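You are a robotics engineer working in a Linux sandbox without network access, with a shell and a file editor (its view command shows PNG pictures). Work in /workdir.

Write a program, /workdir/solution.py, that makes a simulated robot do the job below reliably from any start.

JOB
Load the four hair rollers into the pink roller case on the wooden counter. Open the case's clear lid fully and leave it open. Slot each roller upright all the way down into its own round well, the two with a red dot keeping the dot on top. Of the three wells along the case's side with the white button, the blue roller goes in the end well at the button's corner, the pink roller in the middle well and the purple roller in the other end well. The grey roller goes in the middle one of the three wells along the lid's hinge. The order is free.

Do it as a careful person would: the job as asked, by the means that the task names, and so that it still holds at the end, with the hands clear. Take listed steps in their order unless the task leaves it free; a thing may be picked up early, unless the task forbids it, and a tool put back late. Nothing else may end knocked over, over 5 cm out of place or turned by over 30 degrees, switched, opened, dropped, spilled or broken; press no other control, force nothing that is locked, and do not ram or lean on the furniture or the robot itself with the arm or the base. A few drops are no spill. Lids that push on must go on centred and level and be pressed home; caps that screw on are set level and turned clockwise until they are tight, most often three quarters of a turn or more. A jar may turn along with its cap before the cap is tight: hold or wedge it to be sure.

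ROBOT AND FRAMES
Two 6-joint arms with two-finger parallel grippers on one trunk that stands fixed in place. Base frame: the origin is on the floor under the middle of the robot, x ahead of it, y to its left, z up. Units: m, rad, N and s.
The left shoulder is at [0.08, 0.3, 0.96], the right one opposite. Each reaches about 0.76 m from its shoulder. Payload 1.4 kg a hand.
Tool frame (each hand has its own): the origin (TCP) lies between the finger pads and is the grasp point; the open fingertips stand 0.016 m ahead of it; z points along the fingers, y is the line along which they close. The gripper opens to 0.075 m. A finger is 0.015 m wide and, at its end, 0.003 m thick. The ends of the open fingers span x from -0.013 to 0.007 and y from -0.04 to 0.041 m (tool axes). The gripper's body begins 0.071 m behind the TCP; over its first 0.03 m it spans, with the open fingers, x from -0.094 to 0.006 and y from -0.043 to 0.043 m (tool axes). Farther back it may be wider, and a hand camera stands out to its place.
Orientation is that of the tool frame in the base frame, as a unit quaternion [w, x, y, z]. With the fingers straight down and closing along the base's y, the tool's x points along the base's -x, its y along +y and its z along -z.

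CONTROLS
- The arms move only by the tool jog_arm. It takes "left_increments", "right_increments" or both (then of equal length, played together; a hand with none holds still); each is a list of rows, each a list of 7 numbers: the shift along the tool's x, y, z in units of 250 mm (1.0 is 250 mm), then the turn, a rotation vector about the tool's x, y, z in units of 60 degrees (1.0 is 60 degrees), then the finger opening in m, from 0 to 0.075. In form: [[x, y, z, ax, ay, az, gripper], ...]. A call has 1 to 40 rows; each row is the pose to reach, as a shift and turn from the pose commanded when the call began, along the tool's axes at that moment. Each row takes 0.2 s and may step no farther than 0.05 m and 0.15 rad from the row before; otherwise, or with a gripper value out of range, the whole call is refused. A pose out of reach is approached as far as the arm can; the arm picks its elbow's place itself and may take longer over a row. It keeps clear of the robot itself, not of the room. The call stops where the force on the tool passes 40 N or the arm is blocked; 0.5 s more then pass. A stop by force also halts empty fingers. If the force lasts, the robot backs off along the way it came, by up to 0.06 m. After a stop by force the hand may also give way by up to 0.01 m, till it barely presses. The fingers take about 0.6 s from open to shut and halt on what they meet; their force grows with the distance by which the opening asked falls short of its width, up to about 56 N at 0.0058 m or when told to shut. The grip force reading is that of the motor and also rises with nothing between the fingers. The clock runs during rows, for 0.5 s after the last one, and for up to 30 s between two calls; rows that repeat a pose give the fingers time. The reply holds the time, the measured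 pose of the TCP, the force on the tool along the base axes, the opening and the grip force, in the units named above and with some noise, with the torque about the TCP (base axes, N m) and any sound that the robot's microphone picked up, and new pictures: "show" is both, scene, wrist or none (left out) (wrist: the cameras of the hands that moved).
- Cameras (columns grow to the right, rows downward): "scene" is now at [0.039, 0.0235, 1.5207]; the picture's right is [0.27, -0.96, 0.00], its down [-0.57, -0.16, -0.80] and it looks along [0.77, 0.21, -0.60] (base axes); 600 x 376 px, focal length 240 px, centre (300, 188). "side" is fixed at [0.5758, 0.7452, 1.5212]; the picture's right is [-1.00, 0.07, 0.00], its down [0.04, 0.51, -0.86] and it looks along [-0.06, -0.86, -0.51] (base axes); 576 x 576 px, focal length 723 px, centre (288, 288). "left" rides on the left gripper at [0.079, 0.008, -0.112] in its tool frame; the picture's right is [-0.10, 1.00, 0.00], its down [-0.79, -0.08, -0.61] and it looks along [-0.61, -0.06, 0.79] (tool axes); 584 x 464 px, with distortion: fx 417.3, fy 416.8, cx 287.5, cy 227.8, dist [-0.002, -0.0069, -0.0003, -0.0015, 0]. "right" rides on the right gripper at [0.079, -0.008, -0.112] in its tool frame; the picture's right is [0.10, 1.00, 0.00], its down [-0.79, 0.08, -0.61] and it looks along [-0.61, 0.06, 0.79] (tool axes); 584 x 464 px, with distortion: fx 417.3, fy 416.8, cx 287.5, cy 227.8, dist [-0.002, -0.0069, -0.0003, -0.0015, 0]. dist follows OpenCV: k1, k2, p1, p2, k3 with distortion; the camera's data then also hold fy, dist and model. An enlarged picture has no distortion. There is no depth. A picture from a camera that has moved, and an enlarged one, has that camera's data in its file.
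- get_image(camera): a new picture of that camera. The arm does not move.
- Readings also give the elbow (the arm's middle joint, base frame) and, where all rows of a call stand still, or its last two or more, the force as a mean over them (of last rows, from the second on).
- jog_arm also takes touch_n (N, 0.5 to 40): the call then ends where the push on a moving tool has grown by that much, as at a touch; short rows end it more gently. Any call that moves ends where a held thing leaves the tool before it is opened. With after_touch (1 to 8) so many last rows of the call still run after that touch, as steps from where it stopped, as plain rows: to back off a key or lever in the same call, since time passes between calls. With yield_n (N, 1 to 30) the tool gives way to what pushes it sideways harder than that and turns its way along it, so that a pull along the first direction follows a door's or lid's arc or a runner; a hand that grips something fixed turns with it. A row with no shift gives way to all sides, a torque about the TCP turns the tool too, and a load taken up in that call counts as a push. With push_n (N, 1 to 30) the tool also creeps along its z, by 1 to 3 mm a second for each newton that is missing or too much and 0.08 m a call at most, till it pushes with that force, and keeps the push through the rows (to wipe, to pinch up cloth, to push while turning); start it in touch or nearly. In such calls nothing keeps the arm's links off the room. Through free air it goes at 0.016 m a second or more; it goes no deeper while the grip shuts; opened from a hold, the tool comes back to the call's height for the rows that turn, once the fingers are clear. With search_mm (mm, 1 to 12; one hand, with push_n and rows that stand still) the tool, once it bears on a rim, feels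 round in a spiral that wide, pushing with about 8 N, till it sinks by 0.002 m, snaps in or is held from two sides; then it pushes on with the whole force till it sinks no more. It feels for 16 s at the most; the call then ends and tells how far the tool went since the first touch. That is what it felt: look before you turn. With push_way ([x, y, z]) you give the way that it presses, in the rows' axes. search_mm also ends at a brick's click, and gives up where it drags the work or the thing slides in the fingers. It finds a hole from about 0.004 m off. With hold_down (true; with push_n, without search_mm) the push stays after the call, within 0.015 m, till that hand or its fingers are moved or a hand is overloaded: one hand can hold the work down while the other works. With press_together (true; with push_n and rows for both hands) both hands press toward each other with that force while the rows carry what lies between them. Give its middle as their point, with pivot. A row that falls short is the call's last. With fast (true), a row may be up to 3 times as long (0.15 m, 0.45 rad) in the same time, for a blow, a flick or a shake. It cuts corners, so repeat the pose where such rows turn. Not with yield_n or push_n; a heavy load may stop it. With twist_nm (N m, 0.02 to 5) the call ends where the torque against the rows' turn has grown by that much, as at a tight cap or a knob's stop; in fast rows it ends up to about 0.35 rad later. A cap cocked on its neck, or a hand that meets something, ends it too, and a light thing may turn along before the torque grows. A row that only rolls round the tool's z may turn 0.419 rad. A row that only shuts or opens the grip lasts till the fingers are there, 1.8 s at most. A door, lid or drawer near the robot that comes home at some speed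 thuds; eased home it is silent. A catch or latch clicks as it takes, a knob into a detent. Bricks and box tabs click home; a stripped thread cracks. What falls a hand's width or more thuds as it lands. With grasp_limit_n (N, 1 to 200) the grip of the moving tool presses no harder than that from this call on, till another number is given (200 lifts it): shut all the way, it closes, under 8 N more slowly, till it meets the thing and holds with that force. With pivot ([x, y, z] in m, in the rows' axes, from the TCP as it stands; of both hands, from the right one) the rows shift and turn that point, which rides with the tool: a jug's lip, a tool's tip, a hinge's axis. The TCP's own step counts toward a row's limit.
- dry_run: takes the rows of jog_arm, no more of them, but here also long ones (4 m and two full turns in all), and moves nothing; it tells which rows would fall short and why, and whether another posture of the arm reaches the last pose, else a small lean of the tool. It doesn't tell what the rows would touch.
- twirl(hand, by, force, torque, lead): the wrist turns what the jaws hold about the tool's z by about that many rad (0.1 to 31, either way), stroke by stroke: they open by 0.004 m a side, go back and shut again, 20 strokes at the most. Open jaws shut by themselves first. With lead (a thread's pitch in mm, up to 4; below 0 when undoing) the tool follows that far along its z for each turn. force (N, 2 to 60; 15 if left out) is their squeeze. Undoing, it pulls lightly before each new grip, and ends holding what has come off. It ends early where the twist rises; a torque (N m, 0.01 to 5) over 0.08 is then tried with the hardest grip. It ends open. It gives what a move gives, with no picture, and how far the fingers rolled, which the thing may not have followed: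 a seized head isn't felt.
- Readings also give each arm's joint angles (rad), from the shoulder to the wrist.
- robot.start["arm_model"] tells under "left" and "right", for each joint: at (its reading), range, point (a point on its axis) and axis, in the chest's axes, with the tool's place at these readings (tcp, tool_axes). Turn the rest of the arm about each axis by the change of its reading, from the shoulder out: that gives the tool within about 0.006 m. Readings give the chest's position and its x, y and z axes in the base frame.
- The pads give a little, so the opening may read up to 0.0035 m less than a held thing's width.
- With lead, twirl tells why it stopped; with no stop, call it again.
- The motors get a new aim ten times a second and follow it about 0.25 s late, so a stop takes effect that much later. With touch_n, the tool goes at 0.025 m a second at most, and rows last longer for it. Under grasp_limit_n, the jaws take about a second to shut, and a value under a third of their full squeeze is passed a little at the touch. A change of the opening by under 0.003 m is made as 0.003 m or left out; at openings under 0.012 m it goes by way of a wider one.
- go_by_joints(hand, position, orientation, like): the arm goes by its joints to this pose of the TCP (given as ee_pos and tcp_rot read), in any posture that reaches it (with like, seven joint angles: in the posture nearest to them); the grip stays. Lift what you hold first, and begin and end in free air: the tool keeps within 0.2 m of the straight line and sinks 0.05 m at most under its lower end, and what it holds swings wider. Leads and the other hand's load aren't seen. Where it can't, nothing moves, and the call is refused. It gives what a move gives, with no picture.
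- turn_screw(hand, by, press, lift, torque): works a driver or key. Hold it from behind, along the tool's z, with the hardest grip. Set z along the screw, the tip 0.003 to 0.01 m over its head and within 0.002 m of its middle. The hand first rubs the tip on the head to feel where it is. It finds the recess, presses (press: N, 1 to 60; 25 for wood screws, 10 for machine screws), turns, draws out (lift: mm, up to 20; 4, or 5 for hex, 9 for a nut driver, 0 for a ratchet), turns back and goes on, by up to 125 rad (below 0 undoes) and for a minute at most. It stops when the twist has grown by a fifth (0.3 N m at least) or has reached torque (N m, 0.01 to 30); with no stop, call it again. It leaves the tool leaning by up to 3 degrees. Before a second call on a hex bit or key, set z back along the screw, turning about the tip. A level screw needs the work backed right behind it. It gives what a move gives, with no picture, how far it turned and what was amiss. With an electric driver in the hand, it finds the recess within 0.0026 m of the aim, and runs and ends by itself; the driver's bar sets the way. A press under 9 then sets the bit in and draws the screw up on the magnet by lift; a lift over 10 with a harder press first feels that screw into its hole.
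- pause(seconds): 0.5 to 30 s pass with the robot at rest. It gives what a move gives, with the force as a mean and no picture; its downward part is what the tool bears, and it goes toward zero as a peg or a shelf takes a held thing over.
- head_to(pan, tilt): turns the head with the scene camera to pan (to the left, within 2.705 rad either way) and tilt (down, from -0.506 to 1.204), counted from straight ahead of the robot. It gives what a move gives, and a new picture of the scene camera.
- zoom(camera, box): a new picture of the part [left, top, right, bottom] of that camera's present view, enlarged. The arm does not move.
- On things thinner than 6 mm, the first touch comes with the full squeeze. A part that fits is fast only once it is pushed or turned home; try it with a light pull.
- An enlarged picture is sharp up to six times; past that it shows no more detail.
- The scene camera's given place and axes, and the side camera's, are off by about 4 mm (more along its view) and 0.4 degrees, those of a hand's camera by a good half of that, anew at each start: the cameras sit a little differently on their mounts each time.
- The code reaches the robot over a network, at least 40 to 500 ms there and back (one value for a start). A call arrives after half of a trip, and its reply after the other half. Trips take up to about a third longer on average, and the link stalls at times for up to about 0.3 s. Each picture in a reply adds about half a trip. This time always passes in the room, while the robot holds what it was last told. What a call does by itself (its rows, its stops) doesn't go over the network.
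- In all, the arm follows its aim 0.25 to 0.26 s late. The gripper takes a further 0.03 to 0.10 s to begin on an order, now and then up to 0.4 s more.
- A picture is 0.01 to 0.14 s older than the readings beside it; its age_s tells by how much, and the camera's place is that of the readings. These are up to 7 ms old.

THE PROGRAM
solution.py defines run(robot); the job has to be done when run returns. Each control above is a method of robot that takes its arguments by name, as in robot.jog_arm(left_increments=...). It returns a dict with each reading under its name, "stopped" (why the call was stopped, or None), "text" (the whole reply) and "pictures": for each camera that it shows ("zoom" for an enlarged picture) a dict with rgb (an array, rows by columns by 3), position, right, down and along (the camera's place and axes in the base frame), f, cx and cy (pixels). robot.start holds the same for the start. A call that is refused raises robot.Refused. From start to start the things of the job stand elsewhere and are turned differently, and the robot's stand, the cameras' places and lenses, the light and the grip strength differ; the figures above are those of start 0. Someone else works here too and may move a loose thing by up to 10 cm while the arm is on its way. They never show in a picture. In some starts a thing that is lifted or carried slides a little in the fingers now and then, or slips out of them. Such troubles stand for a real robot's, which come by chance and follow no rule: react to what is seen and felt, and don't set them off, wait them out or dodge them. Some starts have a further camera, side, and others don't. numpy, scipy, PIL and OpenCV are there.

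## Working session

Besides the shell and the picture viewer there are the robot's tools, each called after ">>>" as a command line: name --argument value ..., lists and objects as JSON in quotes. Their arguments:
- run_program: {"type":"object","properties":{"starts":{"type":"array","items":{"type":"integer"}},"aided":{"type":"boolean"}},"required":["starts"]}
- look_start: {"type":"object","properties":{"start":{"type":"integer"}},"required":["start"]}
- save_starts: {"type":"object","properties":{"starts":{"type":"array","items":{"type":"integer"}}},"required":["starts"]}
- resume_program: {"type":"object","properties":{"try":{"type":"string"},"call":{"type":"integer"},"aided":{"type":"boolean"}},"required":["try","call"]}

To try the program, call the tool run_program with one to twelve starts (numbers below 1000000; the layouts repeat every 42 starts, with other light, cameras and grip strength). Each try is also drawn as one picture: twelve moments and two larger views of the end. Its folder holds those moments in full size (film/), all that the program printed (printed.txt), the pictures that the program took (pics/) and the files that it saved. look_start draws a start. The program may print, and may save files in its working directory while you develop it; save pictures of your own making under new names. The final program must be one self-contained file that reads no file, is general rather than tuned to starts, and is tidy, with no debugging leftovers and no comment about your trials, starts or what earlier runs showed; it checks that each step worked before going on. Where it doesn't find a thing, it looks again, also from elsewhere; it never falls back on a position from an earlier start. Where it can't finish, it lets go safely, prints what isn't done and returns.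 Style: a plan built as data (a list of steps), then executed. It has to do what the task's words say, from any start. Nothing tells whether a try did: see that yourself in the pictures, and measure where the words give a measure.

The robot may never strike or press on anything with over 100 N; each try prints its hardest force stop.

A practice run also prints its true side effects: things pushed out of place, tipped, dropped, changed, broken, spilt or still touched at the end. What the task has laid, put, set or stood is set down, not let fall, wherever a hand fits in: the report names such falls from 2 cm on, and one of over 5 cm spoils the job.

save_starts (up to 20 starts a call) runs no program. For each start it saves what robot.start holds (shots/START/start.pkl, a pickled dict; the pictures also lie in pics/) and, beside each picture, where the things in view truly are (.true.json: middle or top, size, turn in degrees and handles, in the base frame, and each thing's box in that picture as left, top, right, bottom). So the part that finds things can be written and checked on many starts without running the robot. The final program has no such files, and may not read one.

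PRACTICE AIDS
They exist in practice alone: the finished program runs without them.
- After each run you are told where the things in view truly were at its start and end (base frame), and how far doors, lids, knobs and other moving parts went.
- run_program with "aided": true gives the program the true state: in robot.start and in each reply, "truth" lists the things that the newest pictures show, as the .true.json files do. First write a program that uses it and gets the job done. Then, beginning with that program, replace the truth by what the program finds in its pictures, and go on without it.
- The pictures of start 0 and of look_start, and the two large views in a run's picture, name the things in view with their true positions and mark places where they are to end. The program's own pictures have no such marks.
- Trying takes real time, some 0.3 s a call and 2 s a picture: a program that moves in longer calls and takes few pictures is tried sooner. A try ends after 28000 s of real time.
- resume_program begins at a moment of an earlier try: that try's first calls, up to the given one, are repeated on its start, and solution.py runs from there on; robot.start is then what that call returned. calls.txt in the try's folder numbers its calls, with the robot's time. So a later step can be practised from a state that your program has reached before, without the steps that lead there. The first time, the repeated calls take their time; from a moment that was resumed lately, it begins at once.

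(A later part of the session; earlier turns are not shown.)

```bash
cd /workdir && cat src/d_plan.py
```

```text
# ---------------------------------------------------------------- room to move

GRIP_DEPTH, GRIP_SHORT = 0.013, 0.005
HOVER, BEYOND, TIP, VIEW_PITCH = 0.014, 0.003, np.radians(10), np.radians(60)
HOOKED, LID_OPEN = 58.0, 102.0


@dataclass
class World:
    """What is known of the counter; a roller that was not found has no pose."""
    case: Pose
    edge: float
    lid: float
    rollers: dict
    seated: frozenset

    def well(self, roller):
        return self.case.out([*roller.well, FLOOR + LENGTH / 2])

    def loose(self):
        return [roller for roller in self.rollers if roller not in self.seated]

    def with_roller(self, roller, centre, seated):
        return replace(self, rollers={**self.rollers, roller: along_axis(centre, UP)},
                       seated=self.seated | {roller} if seated else self.seated)

    def like(self, other):
        return (self.seated == other.seated and self.rollers.keys() == other.rollers.keys()
                and np.linalg.norm(self.case.p - other.case.p) < 0.006
                and np.digitize(self.lid, [HOOKED, LID_OPEN]) == np.digitize(other.lid, [HOOKED, LID_OPEN])
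                and all(np.linalg.norm(self.rollers[roller].p - other.rollers[roller].p) < 0.01 for roller in self.loose()))

    def counter(self):
        return Solid(Pose(np.array([self.edge + 1, 0, self.case.p[2] - 1]), np.eye(3)), np.ones(3))

    def fixtures(self):
        frames = [self.case] * len(CASE_BOXES) + [lid_frame(self.case, self.lid)] * len(LID_BOXES)
        return [self.counter()] + [Solid(Pose(frame.out(middle), frame.R), np.array(half))
                                   for frame, (middle, half) in zip(frames, CASE_BOXES + LID_BOXES)]

    def others(self, roller=None):
        return [Solid(pose, np.array([other.radius, LENGTH / 2])) for other, pose in self.rollers.items() if other != roller]

    def aloft(self, pose, held=None):
        """The nearest pose in the free space that lies above all rollers and in front of the case."""
        points, radii = hand_shape(OPEN, held)
        local = self.case.into(pose.out(points))
        way = unit(self.case.R.T @ pose.R[:, 2] * [1, 1, 0] + [0.3, 0, 0])
        back = way / max(way[0], 0.3) * max((local[:, 0] + radii).max() + 0.085, 0)
        return pose.shifted(max(0.08 - (local[:, 2] - radii).min(), 0) * UP - self.case.R @ back)


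@dataclass
class Solid:
    """A box with three half sizes, or a cylinder with a radius and a half length."""
    pose: Pose
    half: np.ndarray

    def distance(self, points):
        local = np.abs(self.pose.into(points))
        if len(self.half) == 2:
            local = np.stack([np.hypot(local[..., 0], local[..., 1]), local[..., 2]], -1)
        beyond = local - self.half
        return np.linalg.norm(np.maximum(beyond, 0), axis=-1) + np.minimum(beyond.max(-1), 0)


@cache
def gripper_shape(opening):
    """Balls that cover the fingers, the gripper's body, and the camera on its stalk: x, y, z, radius."""
    balls = []
    for behind, side, across, outward in itertools.product((0, 0.008, 0.018, 0.03, 0.045, 0.06, 0.075), (-1, 1), (0, 0.5, 1), (0, 1)):
        balls.append([0.005 - across * (0.0105 + 0.84 * behind), side * (opening / 2 + outward * (0.003 + 0.4 * behind)),
                      0.016 - behind, 0])
    balls += [[x, y, z, 0.01] for x, y, z in itertools.product((-0.004, -0.044, -0.084), span(0.05, 0.025), (-0.07, -0.1))]
    balls += [[-0.04, 0, z, 0.045] for z in (-0.13, -0.18)]
    balls += [[x, 0, -0.09 - 0.3 * x, 0.009] for x in (0.02, 0.035, 0.05, 0.065)]
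    return np.array(balls + [[0.086, y, -0.121, 0.015] for y in (-0.008, 0.008)])


def hand_shape(opening, held=None):
    """Points and radii in the tool's frame; held is a roller and its pose in that frame."""
    balls = gripper_shape(round(opening, 3))
    if held:
        roller, pose = held
        skin = [pose.out(roller.radius * heading(angle) + height * UP)
                for angle in range(0, 360, 45) for height in span(LENGTH / 2, LENGTH / 4)]
        balls = np.r_[balls, np.c_[skin, np.zeros(len(skin))]]
    return balls[:, :3], balls[:, 3]


def tightness(room):
    return np.inf if room < 0.003 else 4 * np.exp((0.003 - room) / 0.004)


class Route:
    """Ways of one hand, each given as (poses, opening, what it holds), and what they cost among obstacles."""

    def __init__(self, hand, *ways):
        self.hand, self.ways, self.known = hand, ways, {}
        poses = [pose for way in ways for pose in way[0]]
        spare = min(hand.spare_reach(pose) for pose in poses)
        self.strain = np.inf if spare < 0.005 else 3 * np.exp((0.005 - spare) / 0.005)
        self.strain += 0.5 * (hand.joints_for(poses[-1])[0][4] - hand.model.at[4]) ** 2

    @cached_property
    def swept(self):
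        parts = []
        for poses, opening, held in self.ways:
            points, radii = hand_shape(opening, held)
            steps = poses[:1] + [pose for a, b in zip(poses, poses[1:]) for pose in between(a, b, 0.012, 0.1)]
            parts += [np.c_[pose.out(points), radii] for pose in steps]
        return np.concatenate(parts)

    def cost(self, solids):
        total = self.strain
        for solid in solids:
            if np.isfinite(total):
                key = solid.pose.p.tobytes() + solid.pose.R.tobytes()
                    self.known[key] = tightness((solid.distance(self.swept[:, :3]) - self.swept[:, 3]).min())
                total += self.known[key]
        return total


# ---------------------------------------------------------------- the hand's ways

def grasp(pitch, azimuth):
    """The tool's pose in a roller's frame."""
    R = tool_axes(azimuth, pitch)
    return Pose((LENGTH / 2 - GRIP_DEPTH) * UP - GRIP_SHORT * R[:, 2], R)


def standing_off(pose, distance=0.045):
    return pose.shifted(-distance * pose.R[:, 2])


def way_in(world, pose, held=None, back=0.0):
    """From the free space to a pose: level at first, then steeply down."""
    high = world.aloft(pose, held)
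    over = pose.shifted((high.p[2] - pose.p[2]) * UP - back * unit(pose.R[:, 2] * [1, 1, 0] + 1e-9))
    return [world.aloft(over, held), over, pose]


def picking(world, hand, roller, tool, held):
    """The way to a roller, and the way up with it."""
    lifted = tool.shifted(0.012 * UP)
    return Route(hand, (way_in(world, standing_off(tool)) + [tool], 2 * roller.radius + 0.028, None),
                 (way_in(world, lifted, (roller, held), 0.02)[::-1], 2 * roller.radius, (roller, held)))


def upright(held, centre, azimuth):
    """The tool's pose that stands what it holds upright at a place."""
    tool = held.inverse()
    R = turn((np.radians(azimuth) - np.arctan2(tool.R[1, 2], tool.R[0, 2])) * UP)
    return Pose(centre, R) @ tool


def tipped(hand, held, foot, azimuth, tip):
    """The tool's pose that holds a roller's lower end at a place, tipped so that the edge nearest the arm is lowest."""
    outward = heading(hand.azimuth_to(foot))
    return swung(upright(held, foot + LENGTH / 2 * UP, azimuth), np.r_[0, 0, 0, tip * np.cross(outward, UP)], foot)


def mouth(hand, centre):
    """Where a tipped roller's lower end first meets the well: a little beyond it, to be drawn back into it."""
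    return centre + (DEPTH - LENGTH / 2) * UP + BEYOND * heading(hand.azimuth_to(centre))


def seating(hand, held, centre, azimuth):
    """Poses on the way into a well: nodding if the camera can't see it otherwise, hovering, and on its floor."""
    entry = tipped(hand, held, mouth(hand, centre), azimuth, TIP)
    nod = 1.5 * max(np.arccos(-entry.R[2, 2]) - VIEW_PITCH, 0)
    return (hand.swivelled(entry, HOVER + 0.004, nod), hand.swivelled(entry, HOVER),
            tipped(hand, held, centre - LENGTH / 2 * UP, azimuth, 0.7 * TIP))


def placing(world, hand, roller, held, centre, azimuth):
    """The way to just above a place, down on to it, and away with open fingers."""
    if centre[2] - world.case.p[2] > LENGTH / 2 + FLOOR / 2:
        nodding, hover, tool = seating(hand, held, centre, azimuth)
        way = way_in(world, nodding, (roller, held)) + [hover]
    else:
        tool = upright(held, centre, azimuth)
        way = way_in(world, tool.shifted(HOVER * UP), (roller, held), 0.03)
    return Route(hand, (way, 2 * roller.radius, (roller, held)), ([way[-1], tool], 2 * roller.radius, None),
                 ([tool] + way_in(world, standing_off(tool, 0.035))[::-1], 2 * roller.radius + 0.014, None))


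def hook_pose(case, angle, style, back=0.0):
    """The open hand on its side, with the lower fingertip under the lid's tab."""
    azimuth, pitch, roll = style
    R = case.R @ tool_axes(azimuth, pitch + 0.2 * angle, roll)
    tip = lid_frame(case, angle).out([-0.13 - back, 0, -0.048])
    return Pose(tip - R @ [0, -np.sign(R[2, 1]) * OPEN / 2, 0.016], R)


def push_pose(case, angle, style):
    """The shut hand, with the fingers' sloping backs against the lid's free edge."""
    azimuth, across = style
    R = case.R @ tool_axes(azimuth, 85 + 0.25 * (angle - 65))
    return Pose(lid_frame(case, angle).out([-0.128, across, -0.072]) - R @ [-0.0223, 0, -0.004], R)


def hooking(world, hand, style):
    arc = [hook_pose(world.case, angle, style) for angle in np.linspace(world.lid, 76, 6)]
    return Route(hand, (way_in(world, hook_pose(world.case, world.lid, style, 0.028)) + arc, OPEN, None))


def pushing(world, hand, style):
    arc = [push_pose(world.case, angle, style) for angle in np.linspace(world.lid - 10, LID_STOP + 1, 4)]
    return Route(hand, ([arc[0].shifted(-0.09 * world.case.R[:, 0])] + arc, 0.0, None))


# ---------------------------------------------------------------- planning

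@dataclass
class Step:
    """One step of a plan, and the world as it should be afterwards."""
    action: str
    hand: Hand
    outcome: World
    roller: Roller = None
    details: tuple = ()


class Planner:
    """Chooses hands, grasps and the order, and sets rollers aside that are in the way or can't be seated as they lie."""
    PITCHES = (42, 46, 49, 52, 55, 58, 61, 63, 65, 67, 69, 71, 73, 76)
    SHIFT_COST = 3.5

    def __init__(self, hands):
        self.hands, self.routes = hands, {}

    def picks(self, world, hand, roller, pitch):
        pose = world.rollers[roller]
        key = ("pick", hand.side, roller, pitch, pose.p.tobytes())
        if key not in self.routes:
            self.routes[key] = []
            outward = heading(hand.azimuth_to(pose.p))
            for azimuth in range(0, 360, 12):
                tool, held = pose @ grasp(pitch, azimuth), grasp(pitch, azimuth).inverse()
                if tool.R[:, 2] @ outward > 0.6 * np.hypot(*tool.R[:2, 2]) and hand.spare_reach(tool) > 0:
                    self.routes[key].append((picking(world, hand, roller, tool, held), held))
        return self.routes[key]

    def places(self, world, hand, roller, held, centre):
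        key = ("place", hand.side, roller, held.R[:, 2].round(3).tobytes(), centre.tobytes())
        if key not in self.routes:
            azimuths = [azimuth for azimuth in hand.azimuth_to(centre) + span(40, 8)
                        if hand.spare_reach(tipped(hand, held, centre - LENGTH / 2 * UP, azimuth, 0.7 * TIP)) > 0]
            self.routes[key] = [(placing(world, hand, roller, held, centre, azimuth), azimuth) for azimuth in azimuths]
        return self.routes[key]

    @staticmethod
    def cheapest(options, solids):
        return min(((route.cost(solids), detail) for route, detail in options), key=itemgetter(0), default=(np.inf, None))

    def carry(self, world, roller, centre, seat):
        """The cheapest step that takes a roller to a place, with its cost."""
        solids = world.fixtures() + world.others(roller)
        best = (np.inf, None)
        for hand, pitch in itertools.product(self.hands, self.PITCHES if seat else (30, 38, 46, 54)):
            there = self.cheapest(self.places(world, hand, roller, grasp(pitch, 0).inverse(), centre), solids)[0]
            there += (pitch - 46) ** 2 / 600 + max(pitch - 67, 0) ** 2 / 25
            if there < best[0]:
                here, held = self.cheapest(self.picks(world, hand, roller, pitch), solids)
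                if here + there < best[0]:
                    outcome = world.with_roller(roller, centre, seat)
                    best = (here + there, Step("seat" if seat else "set_aside", hand, outcome, roller, (held, centre)))
        return best

    def lid_step(self, world):
        solids = [world.counter()] + world.others()
        if world.lid < HOOKED:
            styles = [(hand, (-hand.outward * azimuth, pitch, -hand.outward * roll)) for hand in self.hands
                      for azimuth, pitch, roll in itertools.product((12,), (58, 52), (90, -90))]
            action, way, angle = "hook_lid", hooking, 73.0
        else:
            styles = [(hand, (-12 * hand.outward, 0.05 * hand.outward)) for hand in self.hands]
            action, way, angle = "push_lid", pushing, LID_STOP
        cost, (hand, style) = self.cheapest([(way(world, *choice), choice) for choice in styles], solids)
        return cost, Step(action, hand, replace(world, lid=angle), details=(style,))

    def loading(self, world, known=None):
        """The cheapest steps that open the lid and seat as many rollers as can be, with their cost."""
        known = {} if known is None else known
        key = (world.lid, world.seated)
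        if key not in known:
            if world.lid < LID_OPEN:
                firsts = [self.lid_step(world)]
            else:
                firsts = [self.carry(world, roller, world.well(roller), True) for roller in world.loose()]
            options = [(100.0 * (len(world.loose()) + (world.lid < LID_OPEN)), [])]
            for cost, step in firsts:
                if np.isfinite(cost):
                    more, steps = self.loading(step.outcome, known)
                    options.append((cost + more, [step] + steps))
            known[key] = min(options, key=itemgetter(0))
        return known[key]

    @staticmethod
    def free_spots(world, roller, near):
        """Places along the counter's edge with room around them, the best first."""
        spots = grid([world.edge + 0.05], world.case.p[1] + span(0.24, 0.04), [world.case.p[2] + LENGTH / 2])
        room = np.min([solid.distance(spots) for solid in world.others(roller)] + [np.full(len(spots), 0.1)], 0)
        worth = room + 0.3 * np.minimum(np.abs(spots[:, 1] - world.case.p[1]), 0.16) - 0.2 * np.abs(spots[:, 1] - near[1])
        return [spots[i] for i in np.argsort(-worth) if room[i] > 0.05]

    def plan(self, world, shifts=2):
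        best = self.loading(world)
        if best[0] > 3 * self.SHIFT_COST and shifts:
            firsts = [self.carry(world, roller, spot, False) for roller in world.loose()
                      for spot in self.free_spots(world, roller, world.rollers[roller].p)[:3]]
            firsts = sorted((first for first in firsts if np.isfinite(first[0])), key=itemgetter(0))
            for depth in range(shifts):
                for cost, step in firsts:
                    if cost + self.SHIFT_COST < best[0] and (depth == 0 or best[0] > 100):
                        more, steps = self.plan(step.outcome, depth)
                        best = min(best, (cost + self.SHIFT_COST + more, [step] + steps), key=itemgetter(0))
        return best
```

```bash
cd /workdir && cat src/e_job.py
```

```text
# ---------------------------------------------------------------- the head camera

class Head:
    """Surveys the counter with the head camera."""
    GAZES = [(0.0, 0.75), (0.45, 0.75), (-0.45, 0.75), (0.0, 0.5)]

    def __init__(self, robot):
        self.robot, self.wide = robot, None

    def close_up(self, points):
        pixels = self.wide.project(np.asarray(points))
        size = np.array([self.wide.width, self.wide.height])
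        box = size * np.clip((np.ptp(pixels, axis=0) / size).max(), 1 / 6, 1)
        corner = np.clip((pixels.min(0) + pixels.max(0) - box) / 2, 0, size - box)
        return Picture(self.robot.zoom(camera="scene", box=[round(v) for v in (*corner, *(corner + box))])["pictures"]["zoom"])

    def view_of_case(self, case):
        return self.close_up(case.out([[-0.09, -0.12, 0], [-0.09, 0.12, 0], [0.07, 0, 0.275]]))

    def find_case(self, level):
        """Try the large pink patches in one view after another; level is roughly the counter's height."""
        for pan, tilt in self.GAZES:
            self.wide = Picture(self.robot.head_to(pan=pan, tilt=tilt)["pictures"]["scene"])
            pink = cv2.morphologyEx((self.wide.likeness(PINK) > 0.5).astype(np.uint8), cv2.MORPH_CLOSE, np.ones((5, 5)))
            _, _, stats, middles = cv2.connectedComponentsWithStats(pink)
            patches = [middle for middle, area in zip(middles[1:], stats[1:, cv2.CC_STAT_AREA]) if area > 250]
            for middle in sorted(patches, key=lambda middle: abs(middle[0] - self.wide.centre[0]))[:3]:
                guess = Pose(self.wide.on_level(middle, level + RIM) - RIM * UP, np.eye(3))
                picture = self.view_of_case(guess)
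                spread = np.diag([0.05, 0.05, 0.0, 0, 0, 0.1])
                spread[:3, 2] = 0.03 * unit(picture.pose.p - guess.p)
                case, share = fit_case(picture, guess, spread, guess.p,
                                       grid([0], [0], span(3, 1), [0], [0], span(4.8, 0.8)), 90)
                if share > 0.45:
                    return case
        raise Failed("the roller case was not found")

    def find_edge(self, picture, case):
        """How far ahead the counter's front edge lies: where the bright top takes over from the darker front."""
        ahead = np.arange(0.25, case.p[0] - 0.07, 0.001)
        pixels = picture.project(grid(ahead, case.p[1] + span(0.15, 0.01), [case.p[2]])).reshape(len(ahead), -1, 2)
        wood = np.median(sample(picture.likeness(WOOD), pixels), 1) > 0.5
        first = len(wood) - 1 - np.argmin(wood[::-1] | (np.arange(len(wood)) < 60))
        light = np.median(sample(picture.log[..., 0], pixels), 1)[first + 5:first + 40]
        return ahead[first + 7 + (light[4:] - light[:-4]).argmax()]

    @staticmethod
    def seated_pose(picture, world, roller):
        """The roller's pose if it stands on the floor of its well, the right way up."""
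        above = world.case.p[2] + RIM + 0.006
        well = along_axis(world.well(roller), UP)
        pose, share = fit_roller(picture, roller, well, np.diag([0.004, 0.004, 0.0005, 0.01, 0.01, 0]),
                                 grid(span(2, 0.4), span(2, 0.4), [0], [0], [0], [0]), above)
        marks, red = end_marks(picture, roller, pose)
        score = outline_scores(picture, roller, [pose.p], [UP], above)[0]
        inside = np.linalg.norm(pose.p - well.p) < WELL_RADIUS - roller.radius + 0.003
        NOTE("seated?", roller.name, share, score, marks, red, pose.p - well.p)
        return pose if inside and share > 0.45 and score > 0.3 and marks > 0.3 and (red > 0.45 or not roller.dotted) else None

    def view_of_counter(self, case):
        return self.close_up(case.p + grid([-0.3, 0.1], [-0.36, 0.33], [0, LENGTH]))

    @staticmethod
    def bare_spots(world, roller):
        spots = grid(world.edge + np.arange(0, 0.42, 0.002), world.case.p[1] + span(0.5, 0.002), [world.case.p[2]])
        return spots[Solid(world.case, np.array(CASE_BOXES[0][1])).distance(spots) > roller.radius - 0.003]

    def find_loose(self, picture, world, roller):
        spots = self.bare_spots(world, roller)
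        pose, score = find_standing(picture, roller, spots)
        NOTE("standing", roller.name, score, None if pose is None else (pose.p, pose.R[2, 2]))
        return pose if score > 0.6 else None

    def survey(self, before, level):
        case, share = (before.case if before else self.find_case(level)), 0.0
        for _ in range(2):
            picture = self.view_of_case(case)
            case, share = fit_case(picture, case, np.diag([0.01, 0.01, 0.0002 if before else 0.01, 0, 0, 0.05]), case.p,
                                   grid([0], [0], [0], [0], [0], span(2, 1)), 16)
            if share > 0.3:
                break
            case = self.find_case(case.p[2])
        lid, clear = lid_angle(picture, case)
        overview = self.view_of_counter(case)
        world = World(case, before.edge if before else self.find_edge(overview, case), lid, {}, frozenset())
        NOTE("survey", case.p, turn_vector(case.R)[2], share, "lid", lid, clear, "edge", world.edge)
        for roller in ROLLERS:
            pose = self.seated_pose(picture, world, roller) if lid > HOOKED else None
            if pose is not None:
                world.seated |= {roller}
            else:
                pose = self.find_loose(overview, world, roller)
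            if pose is not None:
                world.rollers[roller] = pose
        return world


# ---------------------------------------------------------------- doing the steps

class Worker:
    """Carries out the steps of a plan with one hand."""
    GRIP_FORCE = 20

    def __init__(self, hand, head, world):
        self.hand, self.head, self.world = hand, head, world
        self.case = world.case
        self.roller = self.held = None

    def park(self):
        self.hand.move(Pose(np.array([0.34, 0.38 * self.hand.outward, 0.99]), tool_axes(15 * self.hand.outward, 18)), opening=OPEN)

    def see_case(self, picture, shift, turn_size, least=0.25):
        """Bring the case's pose into line with this hand's picture of it; tells whether that worked."""
        reach = round(3 * shift * picture.pixels_per_metre(self.case.p))
        case, share = fit_case(picture, self.case, np.diag([shift] * 3 + [turn_size] * 3), self.hand.pose.p,
                               [np.zeros(6)], reach)
        NOTE("see_case", share, (case.p - self.world.case.p) * 1000, np.degrees(turn_vector(case.R @ self.world.case.R.T)))
        if share > least:
            self.case = case
        return share > least

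    def calibrate(self, _step):
        hand, case, side = self.hand, self.world.case, self.hand.outward
        for offset, azimuth, pitch, roll in [((-0.19, 0.12, 0.18), -22, 38, 0), ((-0.21, -0.02, 0.15), 5, 45, 0),
                                             ((-0.13, 0.03, 0.15), -25, 50, 25), ((-0.11, 0.04, 0.135), -23, 58, 0)]:
            hand.move(Pose(case.p + np.multiply(offset, [1, side, 1]), tool_axes(side * azimuth, pitch, side * roll)))
            picture = hand.look()
            spread = np.diag([0.01] * 3 + [0.05] * 3) * (0.5 if hand.fixes else 1)
            spread[:3, :3], spread[3:, 3:] = spread[0, 0] * picture.pose.R, spread[3, 3] * picture.pose.R
            trials = grid([0], [0], span(1.2, 0.6), [0], [0], span(2, 0.5))
            seen, share = fit_case(picture, case, spread, picture.pose.p, trials, 25 if hand.fixes else 80)
            NOTE("fix", share, (seen.p - case.p) * 1000)
            if share > 0.4:
                hand.learn(case @ seen.inverse() @ picture.pose)
        NOTE("errors", hand.errors * 1000)
        if len(hand.fixes) < 3:
            raise Failed(f"the {hand.side} hand camera did not see the wells")

    # -- the lid

    def swing(self, pose_at, angle, end):
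        """Lead the lid along its arc, leaning into it by as much as the soft arm falls behind."""
        lead = np.zeros(6)
        for _ in range(25):
            goal = min(angle + (6 if angle < 15 else 12), end)
            self.hand.move(*[pose_at(a).nudged(lead) for a in np.linspace(angle, goal, 4)[1:]], step=0.006, touching=True)
            lead += 0.7 * pose_at(goal).minus(self.hand.pose)
            angle = min(np.arange(-15, end + 10, 0.5), key=lambda a: np.linalg.norm(pose_at(a).p - self.hand.pose.p))
            NOTE("swing", goal, angle, lead * 1000)
            if angle > end - 1.2:
                return
            if np.linalg.norm(lead[:3]) > 0.09:
                break
        raise Failed("the lid did not follow")

    def hook_lid(self, step):
        style, = step.details
        ready = hook_pose(self.case, self.world.lid, style, 0.028)
        first, *rest = way_in(self.world, ready)
        self.hand.move(first, opening=OPEN)
        self.check_unmoved()
        self.hand.move(*rest, step=0.015)
        if not self.see_case(self.hand.look(), 0.004, 0.012):
            raise Failed("the case was not where it had been")
        self.hand.settle(hook_pose(self.case, self.world.lid, style, 0.018))
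        self.hand.move(hook_pose(self.case, self.world.lid, style), step=0.005)
        self.swing(lambda angle: hook_pose(self.case, angle, style), self.world.lid, 76)

    def push_lid(self, step):
        style, = step.details
        first = push_pose(self.case, self.world.lid - 10, style)
        self.hand.move(first.shifted(-0.09 * self.case.R[:, 0]), opening=0.0)
        self.hand.move(first, step=0.015)
        self.swing(lambda angle: push_pose(self.case, angle, style), self.world.lid - 10, LID_STOP + 1.5)

    # -- the rollers

    def check_unmoved(self):
        """Before the hand goes down: whatever the head camera can still see has to be where it was."""
        picture = self.head.view_of_counter(self.world.case)
        for roller in self.world.loose():
            pose, score = find_standing(picture, roller, self.head.bare_spots(self.world, roller))
            if score > 0.72 and np.linalg.norm(pose.p - self.world.rollers[roller].p) > 0.02:
                raise Failed(f"the {roller.name} roller was moved")

    def see_loose(self, roller, expected, limit):
        picture = self.hand.look()
        spread = np.diag([0.005] * 3 + [0.02] * 3)
        spread[:3, :3] = 0.005 * picture.pose.R
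        steps = span(limit / 0.005, 0.4)
        pose, share = fit_roller(picture, roller, expected, spread, grid(steps, steps, steps[::2], [0], [0], [0]))
        NOTE("see_loose", roller.name, share, (pose.p - expected.p) * 1000)
        if share < 0.45:
            raise Failed(f"the {roller.name} roller was not where it had been")
        return Pose(pose.p, expected.R)

    def see_held(self, picture):
        """Follow how the roller lies in the fingers."""
        roller, tool = self.roller, self.hand.pose
        if abs(self.hand.gap + 0.001 - 2 * roller.radius) > 0.004:
            raise Failed(f"the {roller.name} roller slipped out")
        expected = tool @ self.held
        in_well = np.linalg.norm(expected.p - self.case.out([*roller.well, RIM + 0.015])) < 0.018
        above = self.case.out([*roller.well, RIM + 0.003])[2] if in_well else -np.inf
        spread = np.zeros((6, 6))
        spread[:3, :3], spread[3:, 3:] = tool.R * [0.004, 0.002, 0.004], tool.R * [0.015, 0.1, 0.015]
        pose, share = fit_roller(picture, roller, expected, spread, (), above)
        if share < 0.7:
            trials = grid(span(5, 0.5), [0], span(4, 0.5), [0], span(3.6, 0.6), [0])
            pose, share = fit_roller(picture, roller, expected, spread, trials, above)
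        NOTE("see_held", share, tool.into(pose.p) * 1000, np.degrees(np.arccos(-(tool.R.T @ pose.R)[2, 2])))
        if share > 0.4:
            self.held = tool.inverse() @ pose

    def pick(self, roller, held):
        hand, pose = self.hand, self.world.rollers[roller]
        first, *rest = way_in(self.world, standing_off(pose @ held.inverse()))
        hand.move(first, opening=2 * roller.radius + 0.028)
        self.check_unmoved()
        hand.move(*rest, step=0.015)
        pose = self.see_loose(roller, pose, 0.016)
        hand.settle(standing_off(pose @ held.inverse(), 0.035), 0.005)
        for _ in range(3):
            hand.move(pose @ held.inverse(), step=0.008)
            hand.settle(pose @ held.inverse())
            pose = self.see_loose(roller, pose, 0.008)
            if np.linalg.norm(hand.pose.into(pose.p) - held.p) < 0.0035:
                break
        hand.grip(0.0, grasp_limit_n=self.GRIP_FORCE)
        self.roller, self.held = roller, replace(held, p=hand.pose.into(pose.p) * [1, 0, 1])
        NOTE("gap", hand.gap)
        if abs(hand.gap + 0.001 - 2 * roller.radius) > 0.004:
            raise Failed(f"the {roller.name} roller was missed")
        hand.move(*way_in(self.world, hand.pose.shifted(0.012 * UP), (roller, self.held), 0.02)[::-1], step=0.015)
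        self.see_held(hand.look())

    def best_azimuth(self, centre):
        planner = Planner([self.hand])
        options = planner.places(self.world, self.hand, self.roller, self.held, centre)
        cost, azimuth = planner.cheapest(options, self.world.fixtures() + self.world.others(self.roller))
        NOTE("azimuth", cost, azimuth)
        return azimuth if np.isfinite(cost) else None

    def release(self):
        self.hand.grip(2 * self.roller.radius + 0.014)
        self.roller = self.held = None
        self.hand.move(standing_off(self.hand.pose, 0.035), step=0.008)

    def set_down(self, spots):
        for centre in spots:
            azimuth = self.best_azimuth(centre)
            if azimuth is not None:
                hover = upright(self.held, centre + HOVER * UP, azimuth)
                self.hand.move(*way_in(self.world, hover, (self.roller, self.held), 0.03), step=0.02)
                self.see_held(self.hand.look())
                self.hand.move(upright(self.held, centre - 0.006 * UP, azimuth), step=0.004, touching=True)
                return self.release()
        raise Failed(f"there is no place to set the {self.roller.name} roller down")

    def set_aside(self, step):
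        held, centre = step.details
        self.pick(step.roller, held)
        self.set_down([centre] + Planner.free_spots(self.world, step.roller, centre))

    def foot(self, turns=0.0):
        """Where the middle of the held roller's lower end is, or would be after these turns of the joints."""
        return (self.hand.true_pose(self.hand.joints + turns, self.hand.slack) @ self.held).out(-LENGTH / 2 * UP)

    def well(self):
        return self.case.out([*self.roller.well, FLOOR + LENGTH / 2])

    def height(self, turns=0.0):
        """How far the held roller is above the floor of its well."""
        return self.foot(turns)[2] + LENGTH / 2 - self.well()[2]

    def sink(self, distance):
        """The turn of the shoulder that lowers the held roller by so much."""
        return 0.01 * SHOULDER * distance / (self.height() - self.height(0.01 * SHOULDER))

    def line_up(self):
        """Get to a place from which the shoulder alone lowers the roller on to the well's mouth."""
        hand = self.hand
        for _ in range(5):
            picture = hand.look()
            if np.arccos(-hand.pose.R[2, 2]) < VIEW_PITCH + 0.14 and not self.see_case(picture, 0.003, 0.008, 0.15):
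                raise Failed("the wells were not seen")
            self.see_held(picture)
            goal = mouth(hand, self.well())
            base, shoulder, wrist = least_squares(lambda x: 1000 * (self.foot(x @ [BASE, SHOULDER, WRIST]) - goal), np.zeros(3)).x
            NOTE("foot", "base", base * 700, "wrist", wrist * 100)
            turns = base * BASE * (abs(base) > 0.002) + wrist * WRIST * (abs(wrist) > 0.014)
            if not turns.any():
                return
            if not HOVER / 2 < self.height(turns) - DEPTH < 2 * HOVER:
                turns += shoulder * SHOULDER + self.sink(-HOVER)
            hand.nudge(turns)

    def enter(self):
        """Dip the roller's low edge into the well and draw it back, so that the rim guides the rest in."""
        hand = self.hand
        for _ in range(3):
            if self.height() > DEPTH + 0.003:
                hand.nudge(self.sink(self.height() - DEPTH), touching=True)
                NOTE("foot", "dip")
        for _ in range(4):
            if self.height() > DEPTH - 0.008:
                hand.nudge(0.035 * WRIST, touching=True)
                NOTE("foot", "draw")
        self.see_held(hand.look())
        NOTE("foot", "entered")
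        return self.height() < DEPTH - 0.006

    def seat(self, step):
        hand, roller = self.hand, step.roller
        self.pick(roller, step.details[0])
        for attempt in range(4):
            azimuth = self.best_azimuth(self.world.well(roller))
            if azimuth is None:
                raise Failed(f"the {roller.name} roller can't reach its well as it lies in the fingers")

            def poses():
                return seating(hand, self.held, self.well(), azimuth)

            if attempt == 0:
                hand.move(self.world.aloft(poses()[0], (roller, self.held)))
                picture = hand.look()
                self.see_case(picture, 0.004, 0.012)
                self.see_held(picture)
                NOTE("foot")
                hand.move(*way_in(self.world, poses()[0], (roller, self.held))[1:], step=0.012)
                NOTE("TRIALS", self, poses)
            else:
                hand.move(hand.pose.shifted(0.008 * UP), poses()[1], poses()[0], step=0.006)
            self.line_up()
            if self.enter():
                hand.move(poses()[2], step=0.004, touching=True)
                for _ in range(2):
                    NOTE("foot", "floor")
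                    if self.height() > 0.003:
                        hand.nudge(self.sink(self.height() + 0.002), touching=True)
                NOTE("foot", "floor")
                return self.release()
        raise Failed(f"the {roller.name} roller did not go into its well")

    def withdraw(self):
        """Put down what the hand holds, and take the hand out of the way."""
        hand = self.hand
        if self.roller is not None and abs(hand.gap + 0.001 - 2 * self.roller.radius) < 0.004:
            hand.move(*way_in(self.world, hand.pose.shifted(0.03 * UP), (self.roller, self.held), 0.03)[::-1], step=0.01)
            self.set_down(Planner.free_spots(self.world, self.roller, hand.pose.p))
        hand.move(*way_in(self.world, standing_off(hand.pose, 0.01))[::-1], step=0.015)
        self.park()


def run(robot):
    head, hands = Head(robot), [Hand(robot, side) for side in ("left", "right")]
    level = min(hand.pose.p[2] for hand in hands) - 0.04
    for hand in hands:
        Worker(hand, head, World(Pose(np.zeros(3), np.eye(3)), 0, 0, {}, frozenset())).park()
    world = head.survey(None, level)
    for _ in range(14):
        plan = [Step("calibrate", hand, world) for hand in hands if len(hand.fixes) < 3] or Planner(hands).plan(world)[1]
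        NOTE("PLAN", [(step.action, step.hand.side, step.roller and step.roller.name) for step in plan])
        if not plan:
            break
        for step in plan:
            worker = Worker(step.hand, head, world)
            NOTE("STEP", step.action, step.hand.side, step.roller and step.roller.name, step.details[0] if step.action == "hook_lid" else "")
            try:
                getattr(worker, step.action)(step)
            except Failed as trouble:
                print(trouble)
                NOTE("FAILED", trouble)
            worker.withdraw()
            world = head.survey(world, level)
            if not world.like(step.outcome):
                break
    print("lid", world.lid, "seated", sorted(roller.name for roller in world.seated))
```

```bash
cd /workdir && cat dev/rec.py dev/exp2.py dev/lib.py
```

```text
import pickle, sys, time, traceback
class Rec:
    """development only: records every call"""
    def __init__(s, robot): s._r=robot; s.start=robot.start; s.Refused=robot.Refused; s.log=[]; s.last=robot.start
    def __getattr__(s, name):
        f=getattr(s._r,name)
        def g(**k):
            o=f(**k); s.last=o
            s.log.append((name,k,{a:(b if a!='pictures' else {c:{x:y for x,y in p.items() if x!='rgb'} for c,p in b.items()}) for a,b in o.items()}))
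            return o
        return g
_out=open('out.txt','w'); _notes=[]
def _f(a):
    if isinstance(a,np.ndarray): return '['+' '.join(('%.1f' if np.abs(a).max()>1.3 else '%.3f')%v for v in a.ravel())+']'
    if isinstance(a,(float,np.floating)): return '%.3f'%a if abs(a)<1 else '%.1f'%a
    if isinstance(a,(tuple,list)): return '('+' '.join(map(_f,a))+')'
    return str(a)
def NOTE(*a):
    extra=''
    if a[0]=='TRIALS':
        if 'trials' in globals(): trials(*a[1:])
        return
    if a[0]=='foot':
        w=sys._getframe(1).f_locals['self']; rad=heading(w.hand.azimuth_to(w.well())); B=np.array([rad,np.cross(UP,rad),UP])
        a=('foot',B@(w.foot()-w.well()+LENGTH/2*UP)*1000)+a[1:]
        if REC.last.get('truth') and REC.log[-1][0]=='get_image':
            T=REC.last['truth']
            rs=[r for r in T if r['name'] in('heated roller','hair curler')]; ws=[r for r in T if 'well' in r['name']]
            if rs:
                r=min(rs,key=lambda r:np.linalg.norm(r['centre']-w.hand.pose.p)); _notes.append(('truth',len(REC.log),r,ws))
                if ws: _W[:]=[x for x in _W if x['name'] not in [y['name'] for y in ws]]+ws
                if _W:
                    t=min(_W,key=lambda x:np.linalg.norm(x['top']-w.case.out([*w.roller.well,FLOOR])))
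                    mine=w.case.into((w.hand.pose@w.held).p)-[*w.roller.well,FLOOR]
                    extra=' err '+_f(B@(mine-(np.array(r['centre'])-t['top']))*1000)+' tilt %s'%r['tilt']
    print(f'[{len(REC.log)}]',*map(_f,a),extra,file=_out,flush=True)
_W=[]
_look=Hand.look
def _look2(self):
    p=_look(self); _notes.append(('look',len(REC.log),self.side,p.pose.p,p.pose.R,self.pose.p,self.pose.R)); return p
Hand.look=_look2
_run=run
def run(robot):
    global REC
    REC=Rec(robot)
    try: _run(REC)
    except Exception:
        traceback.print_exc(file=_out); _out.flush(); raise
    finally: pickle.dump((robot.start,REC.log,_notes),open('log.pkl','wb'))
def trials(self,poses):
    if not self.roller.dotted: return
    hand=self.hand
    for er,et in [(0,0),(0,3),(0,-3),(0,5),(0,-5),(3,0),(-3,0),(-5,0),(3,3),(-3,-3),(0,7)]:
        self.line_up()
        if er or et: hand.nudge(et/700*BASE-er/100*WRIST+er/100*.36*SHOULDER)
        NOTE('foot','TRIAL',er,et)
        ok=self.enter()
        NOTE('RESULT',self.roller.name,er,et,ok)
        hand.move(hand.pose.shifted(0.008*UP),poses()[1],poses()[0],step=0.006)
import sys,pickle,json,glob,os
exec(open('/workdir/src/a_head.py').read()); exec(open('/workdir/src/b_arm.py').read()); exec(open('/workdir/src/c_pic.py').read()); exec(open('/workdir/src/d_plan.py').read())
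from scipy.ndimage import map_coordinates
np.set_printoptions(precision=4,suppress=True,linewidth=200)
from PIL import Image
def loadpic(path):
    d=json.load(open(path.replace('.png','.json'))); d['rgb']=np.array(Image.open(path).convert('RGB')); return d
def reading(o,side):
    w,x,y,z=o[side+'_tcp_rot']; return Pose(np.array(o[side+'_ee_pos']),Rotation.from_quat([x,y,z,w]).as_matrix())
def track(run):
    start,log,notes=pickle.load(open(run+'/log.pkl','rb'))[:3]; out={}
    for side in('left','right'):
        K=Kinematics(start,side); cmd=reading(start,side); rec=[]
        for i,(n,k,o) in enumerate(log):
            if n=='jog_arm' and side+'_increments' in k:
                path=[K.solve(cmd)[0]]
                for r in k[side+'_increments']:
                    c=cmd@Pose(np.array(r[:3])*.25,turn(np.array(r[3:6])*np.radians(60))); path.append(K.solve(c)[0])
                cmd=c; m=reading(o,side)
                rec.append(dict(i=i+1,path=np.array(path),q=K.solve(m)[0],cmd=cmd,meas=m,stopped=o['stopped'],oor='out of reach' in o['text'],spare=K.solve(cmd)[1],F=np.array(o[side+'_wrist_force'])))
        out[side]=(K,rec)
    return start,out

def named(t):
    o={}
    for r in t:
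        if r['name']=='hair curler': o['pink' if r['size'][0]<0.032 else 'blue']=r
    hv=sorted([r for r in t if r['name']=='heated roller'],key=lambda r:r['centre'][1])
    if len(hv)==2: o['grey'],o['purple']=hv
    return o
RL={r.name:r for r in ROLLERS}
def looks(run):
    """call -> (picture with calibrated pose, tcp pose, truth list)"""
    start,log,notes=pickle.load(open(run+'/log.pkl','rb'))
    files=[f for f in sorted(glob.glob(run+'/pics/*.png')) if ('_left' in f or '_right' in f) and '/000_' not in f]
    L=[n for n in notes if n[0]=='look']; assert len(L)==len(files),(len(L),len(files))
    out={}
    for f,(_,call,side,cp,cR,tp,tR) in zip(files,L):
        def make(f=f,cp=cp,cR=cR):
            p=Picture(loadpic(f)); p.pose=Pose(cp,cR); return p
        out[call]=(make,Pose(tp,tR),log[call-1][2].get('truth'),f)
    return out
def show(p,items,name=None,sc=2):
    im=cv2.resize(p.rgb[...,::-1],None,fx=sc,fy=sc,interpolation=cv2.INTER_CUBIC)
    for P,col in items:
        for u,v in p.project(P): cv2.circle(im,(int(round((u+.5)*sc-.5)),int(round((v+.5)*sc-.5))),1,col,-1)
    if name: cv2.imwrite(name,im)
    return im
```

>>> run_program --starts '[2]' --aided true

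```text
start 2: the program ran to its end; ended at 665 s after 331 calls; force stops 0; side effects: none; picture: runs/014_start2/film.png
truly, at the start (base frame, m): heated roller set lid middle [0.689, -0.01, 0.938], turned to -0.0 degrees (shut 0.0, open 105.0); heated roller middle [0.509, -0.004, 0.88], turned -5.0 degrees; back middle roller well top [0.736, -0.01, 0.885], turned -90.0 degrees; heated roller middle [0.573, 0.119, 0.88], turned -3.0 degrees; front left roller well top [0.684, 0.05, 0.885], turned -90.0 degrees; hair curler middle [0.589, -0.193, 0.88], turned -92.0 degrees; front middle roller well top [0.684, -0.01, 0.885], turned -90.0 degrees; hair curler middle [0.651, -0.218, 0.88], turned 85.0 degrees; front right roller well top [0.684, -0.07, 0.885], turned -90.0 degrees; morning pill organiser Sunday lid middle [0.525, 0.347, 0.872], turned to -0.0 degrees (shut 0.0, open 115.0); morning pill organiser Thursday lid middle [0.522, 0.44, 0.872], turned to -0.0 degrees (shut 0.0, open 115.0); morning pill organiser middle [0.525, 0.44, 0.86], turned -88.0 degrees; morning pill organiser Wednesday lid middle [0.521, 0.471, 0.872], turned to -0.0 degrees (shut 0.0, open 115.0); morning pill organiser Tuesday lid middle [0.52, 0.502, 0.872], turned to -0.0 degrees (shut 0.0, open 115.0); saline bottle middle [0.61, 0.44, 0.909], turned -90.0 degrees; morning pill organiser Monday lid middle [0.519, 0.533, 0.872], turned to -0.0 degrees (shut 0.0, open 115.0)
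truly, at the end (base frame, m): heated roller set lid middle [0.726, 0.0, 1.046], turned to 105.0 degrees (shut 0.0, open 105.0); heated roller middle [0.537, -0.073, 0.88], turned -19.0 degrees; back middle roller well top [0.69, -0.001, 0.885], turned -87.0 degrees; heated roller middle [0.636, 0.056, 0.915], turned 5.0 degrees; front left roller well top [0.635, 0.056, 0.885], turned -87.0 degrees; hair curler middle [0.589, -0.193, 0.88], turned -92.0 degrees; front middle roller well top [0.638, -0.004, 0.885], turned -87.0 degrees; hair curler middle [0.627, -0.068, 0.922], turned 101.0 degrees; morning pill organiser Saturday lid middle [0.524, 0.378, 0.872], turned to -0.0 degrees (shut 0.0, open 115.0); morning pill organiser Friday lid middle [0.523, 0.409, 0.872], turned to -0.0 degrees (shut 0.0, open 115.0); morning pill organiser Sunday lid middle [0.525, 0.347, 0.872], turned to -0.0 degrees (shut 0.0, open 115.0); morning pill organiser Thursday lid middle [0.522, 0.44, 0.872], turned to -0.0 degrees (shut 0.0, open 115.0); morning pill organiser middle [0.525, 0.44, 0.86], turned -88.0 degrees; saline cap middle [0.61, 0.44, 0.972], turned -90.0 degrees; saline bottle middle [0.61, 0.44, 0.909], turned -90.0 degrees; face cloth middle [0.595, -0.48, 0.855], its own corners [[0.474, -0.424, 0.853], [0.474, -0.427, 0.859], [0.713, -0.429, 0.859], [0.714, -0.426, 0.853]], 59% lying open
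truly, parts that move: heated roller set lid turns from 0 (shut) to 105 (open) degrees: -0 at the start, -0 to 105 on the way, 105 at the end; morning pill organiser Sunday lid turns from 0 (shut) to 115 (open) degrees: -0 at the start, -0 to -0 on the way, -0 at the end; morning pill organiser Thursday lid turns from 0 (shut) to 115 (open) degrees: -0 at the start, -0 to -0 on the way, -0 at the end; morning pill organiser Wednesday lid turns from 0 (shut) to 115 (open) degrees: -0 at the start, -0 to -0 on the way, -0 at the end; morning pill organiser Tuesday lid turns from 0 (shut) to 115 (open) degrees: -0 at the start, -0 to -0 on the way, -0 at the end; morning pill organiser Monday lid turns from 0 (shut) to 115 (open) degrees: -0 at the start, -0 to -0 on the way, -0 at the end; morning pill organiser Saturday lid turns from 0 (shut) to 115 (open) degrees: -0 at the start, -0 to -0 on the way, -0 at the end; morning pill organiser Friday lid turns from 0 (shut) to 115 (open) degrees: -0 at the start, -0 to -0 on the way, -0 at the end
the wells were not seen
lid 105.0 seated ['pink', 'purple']
```

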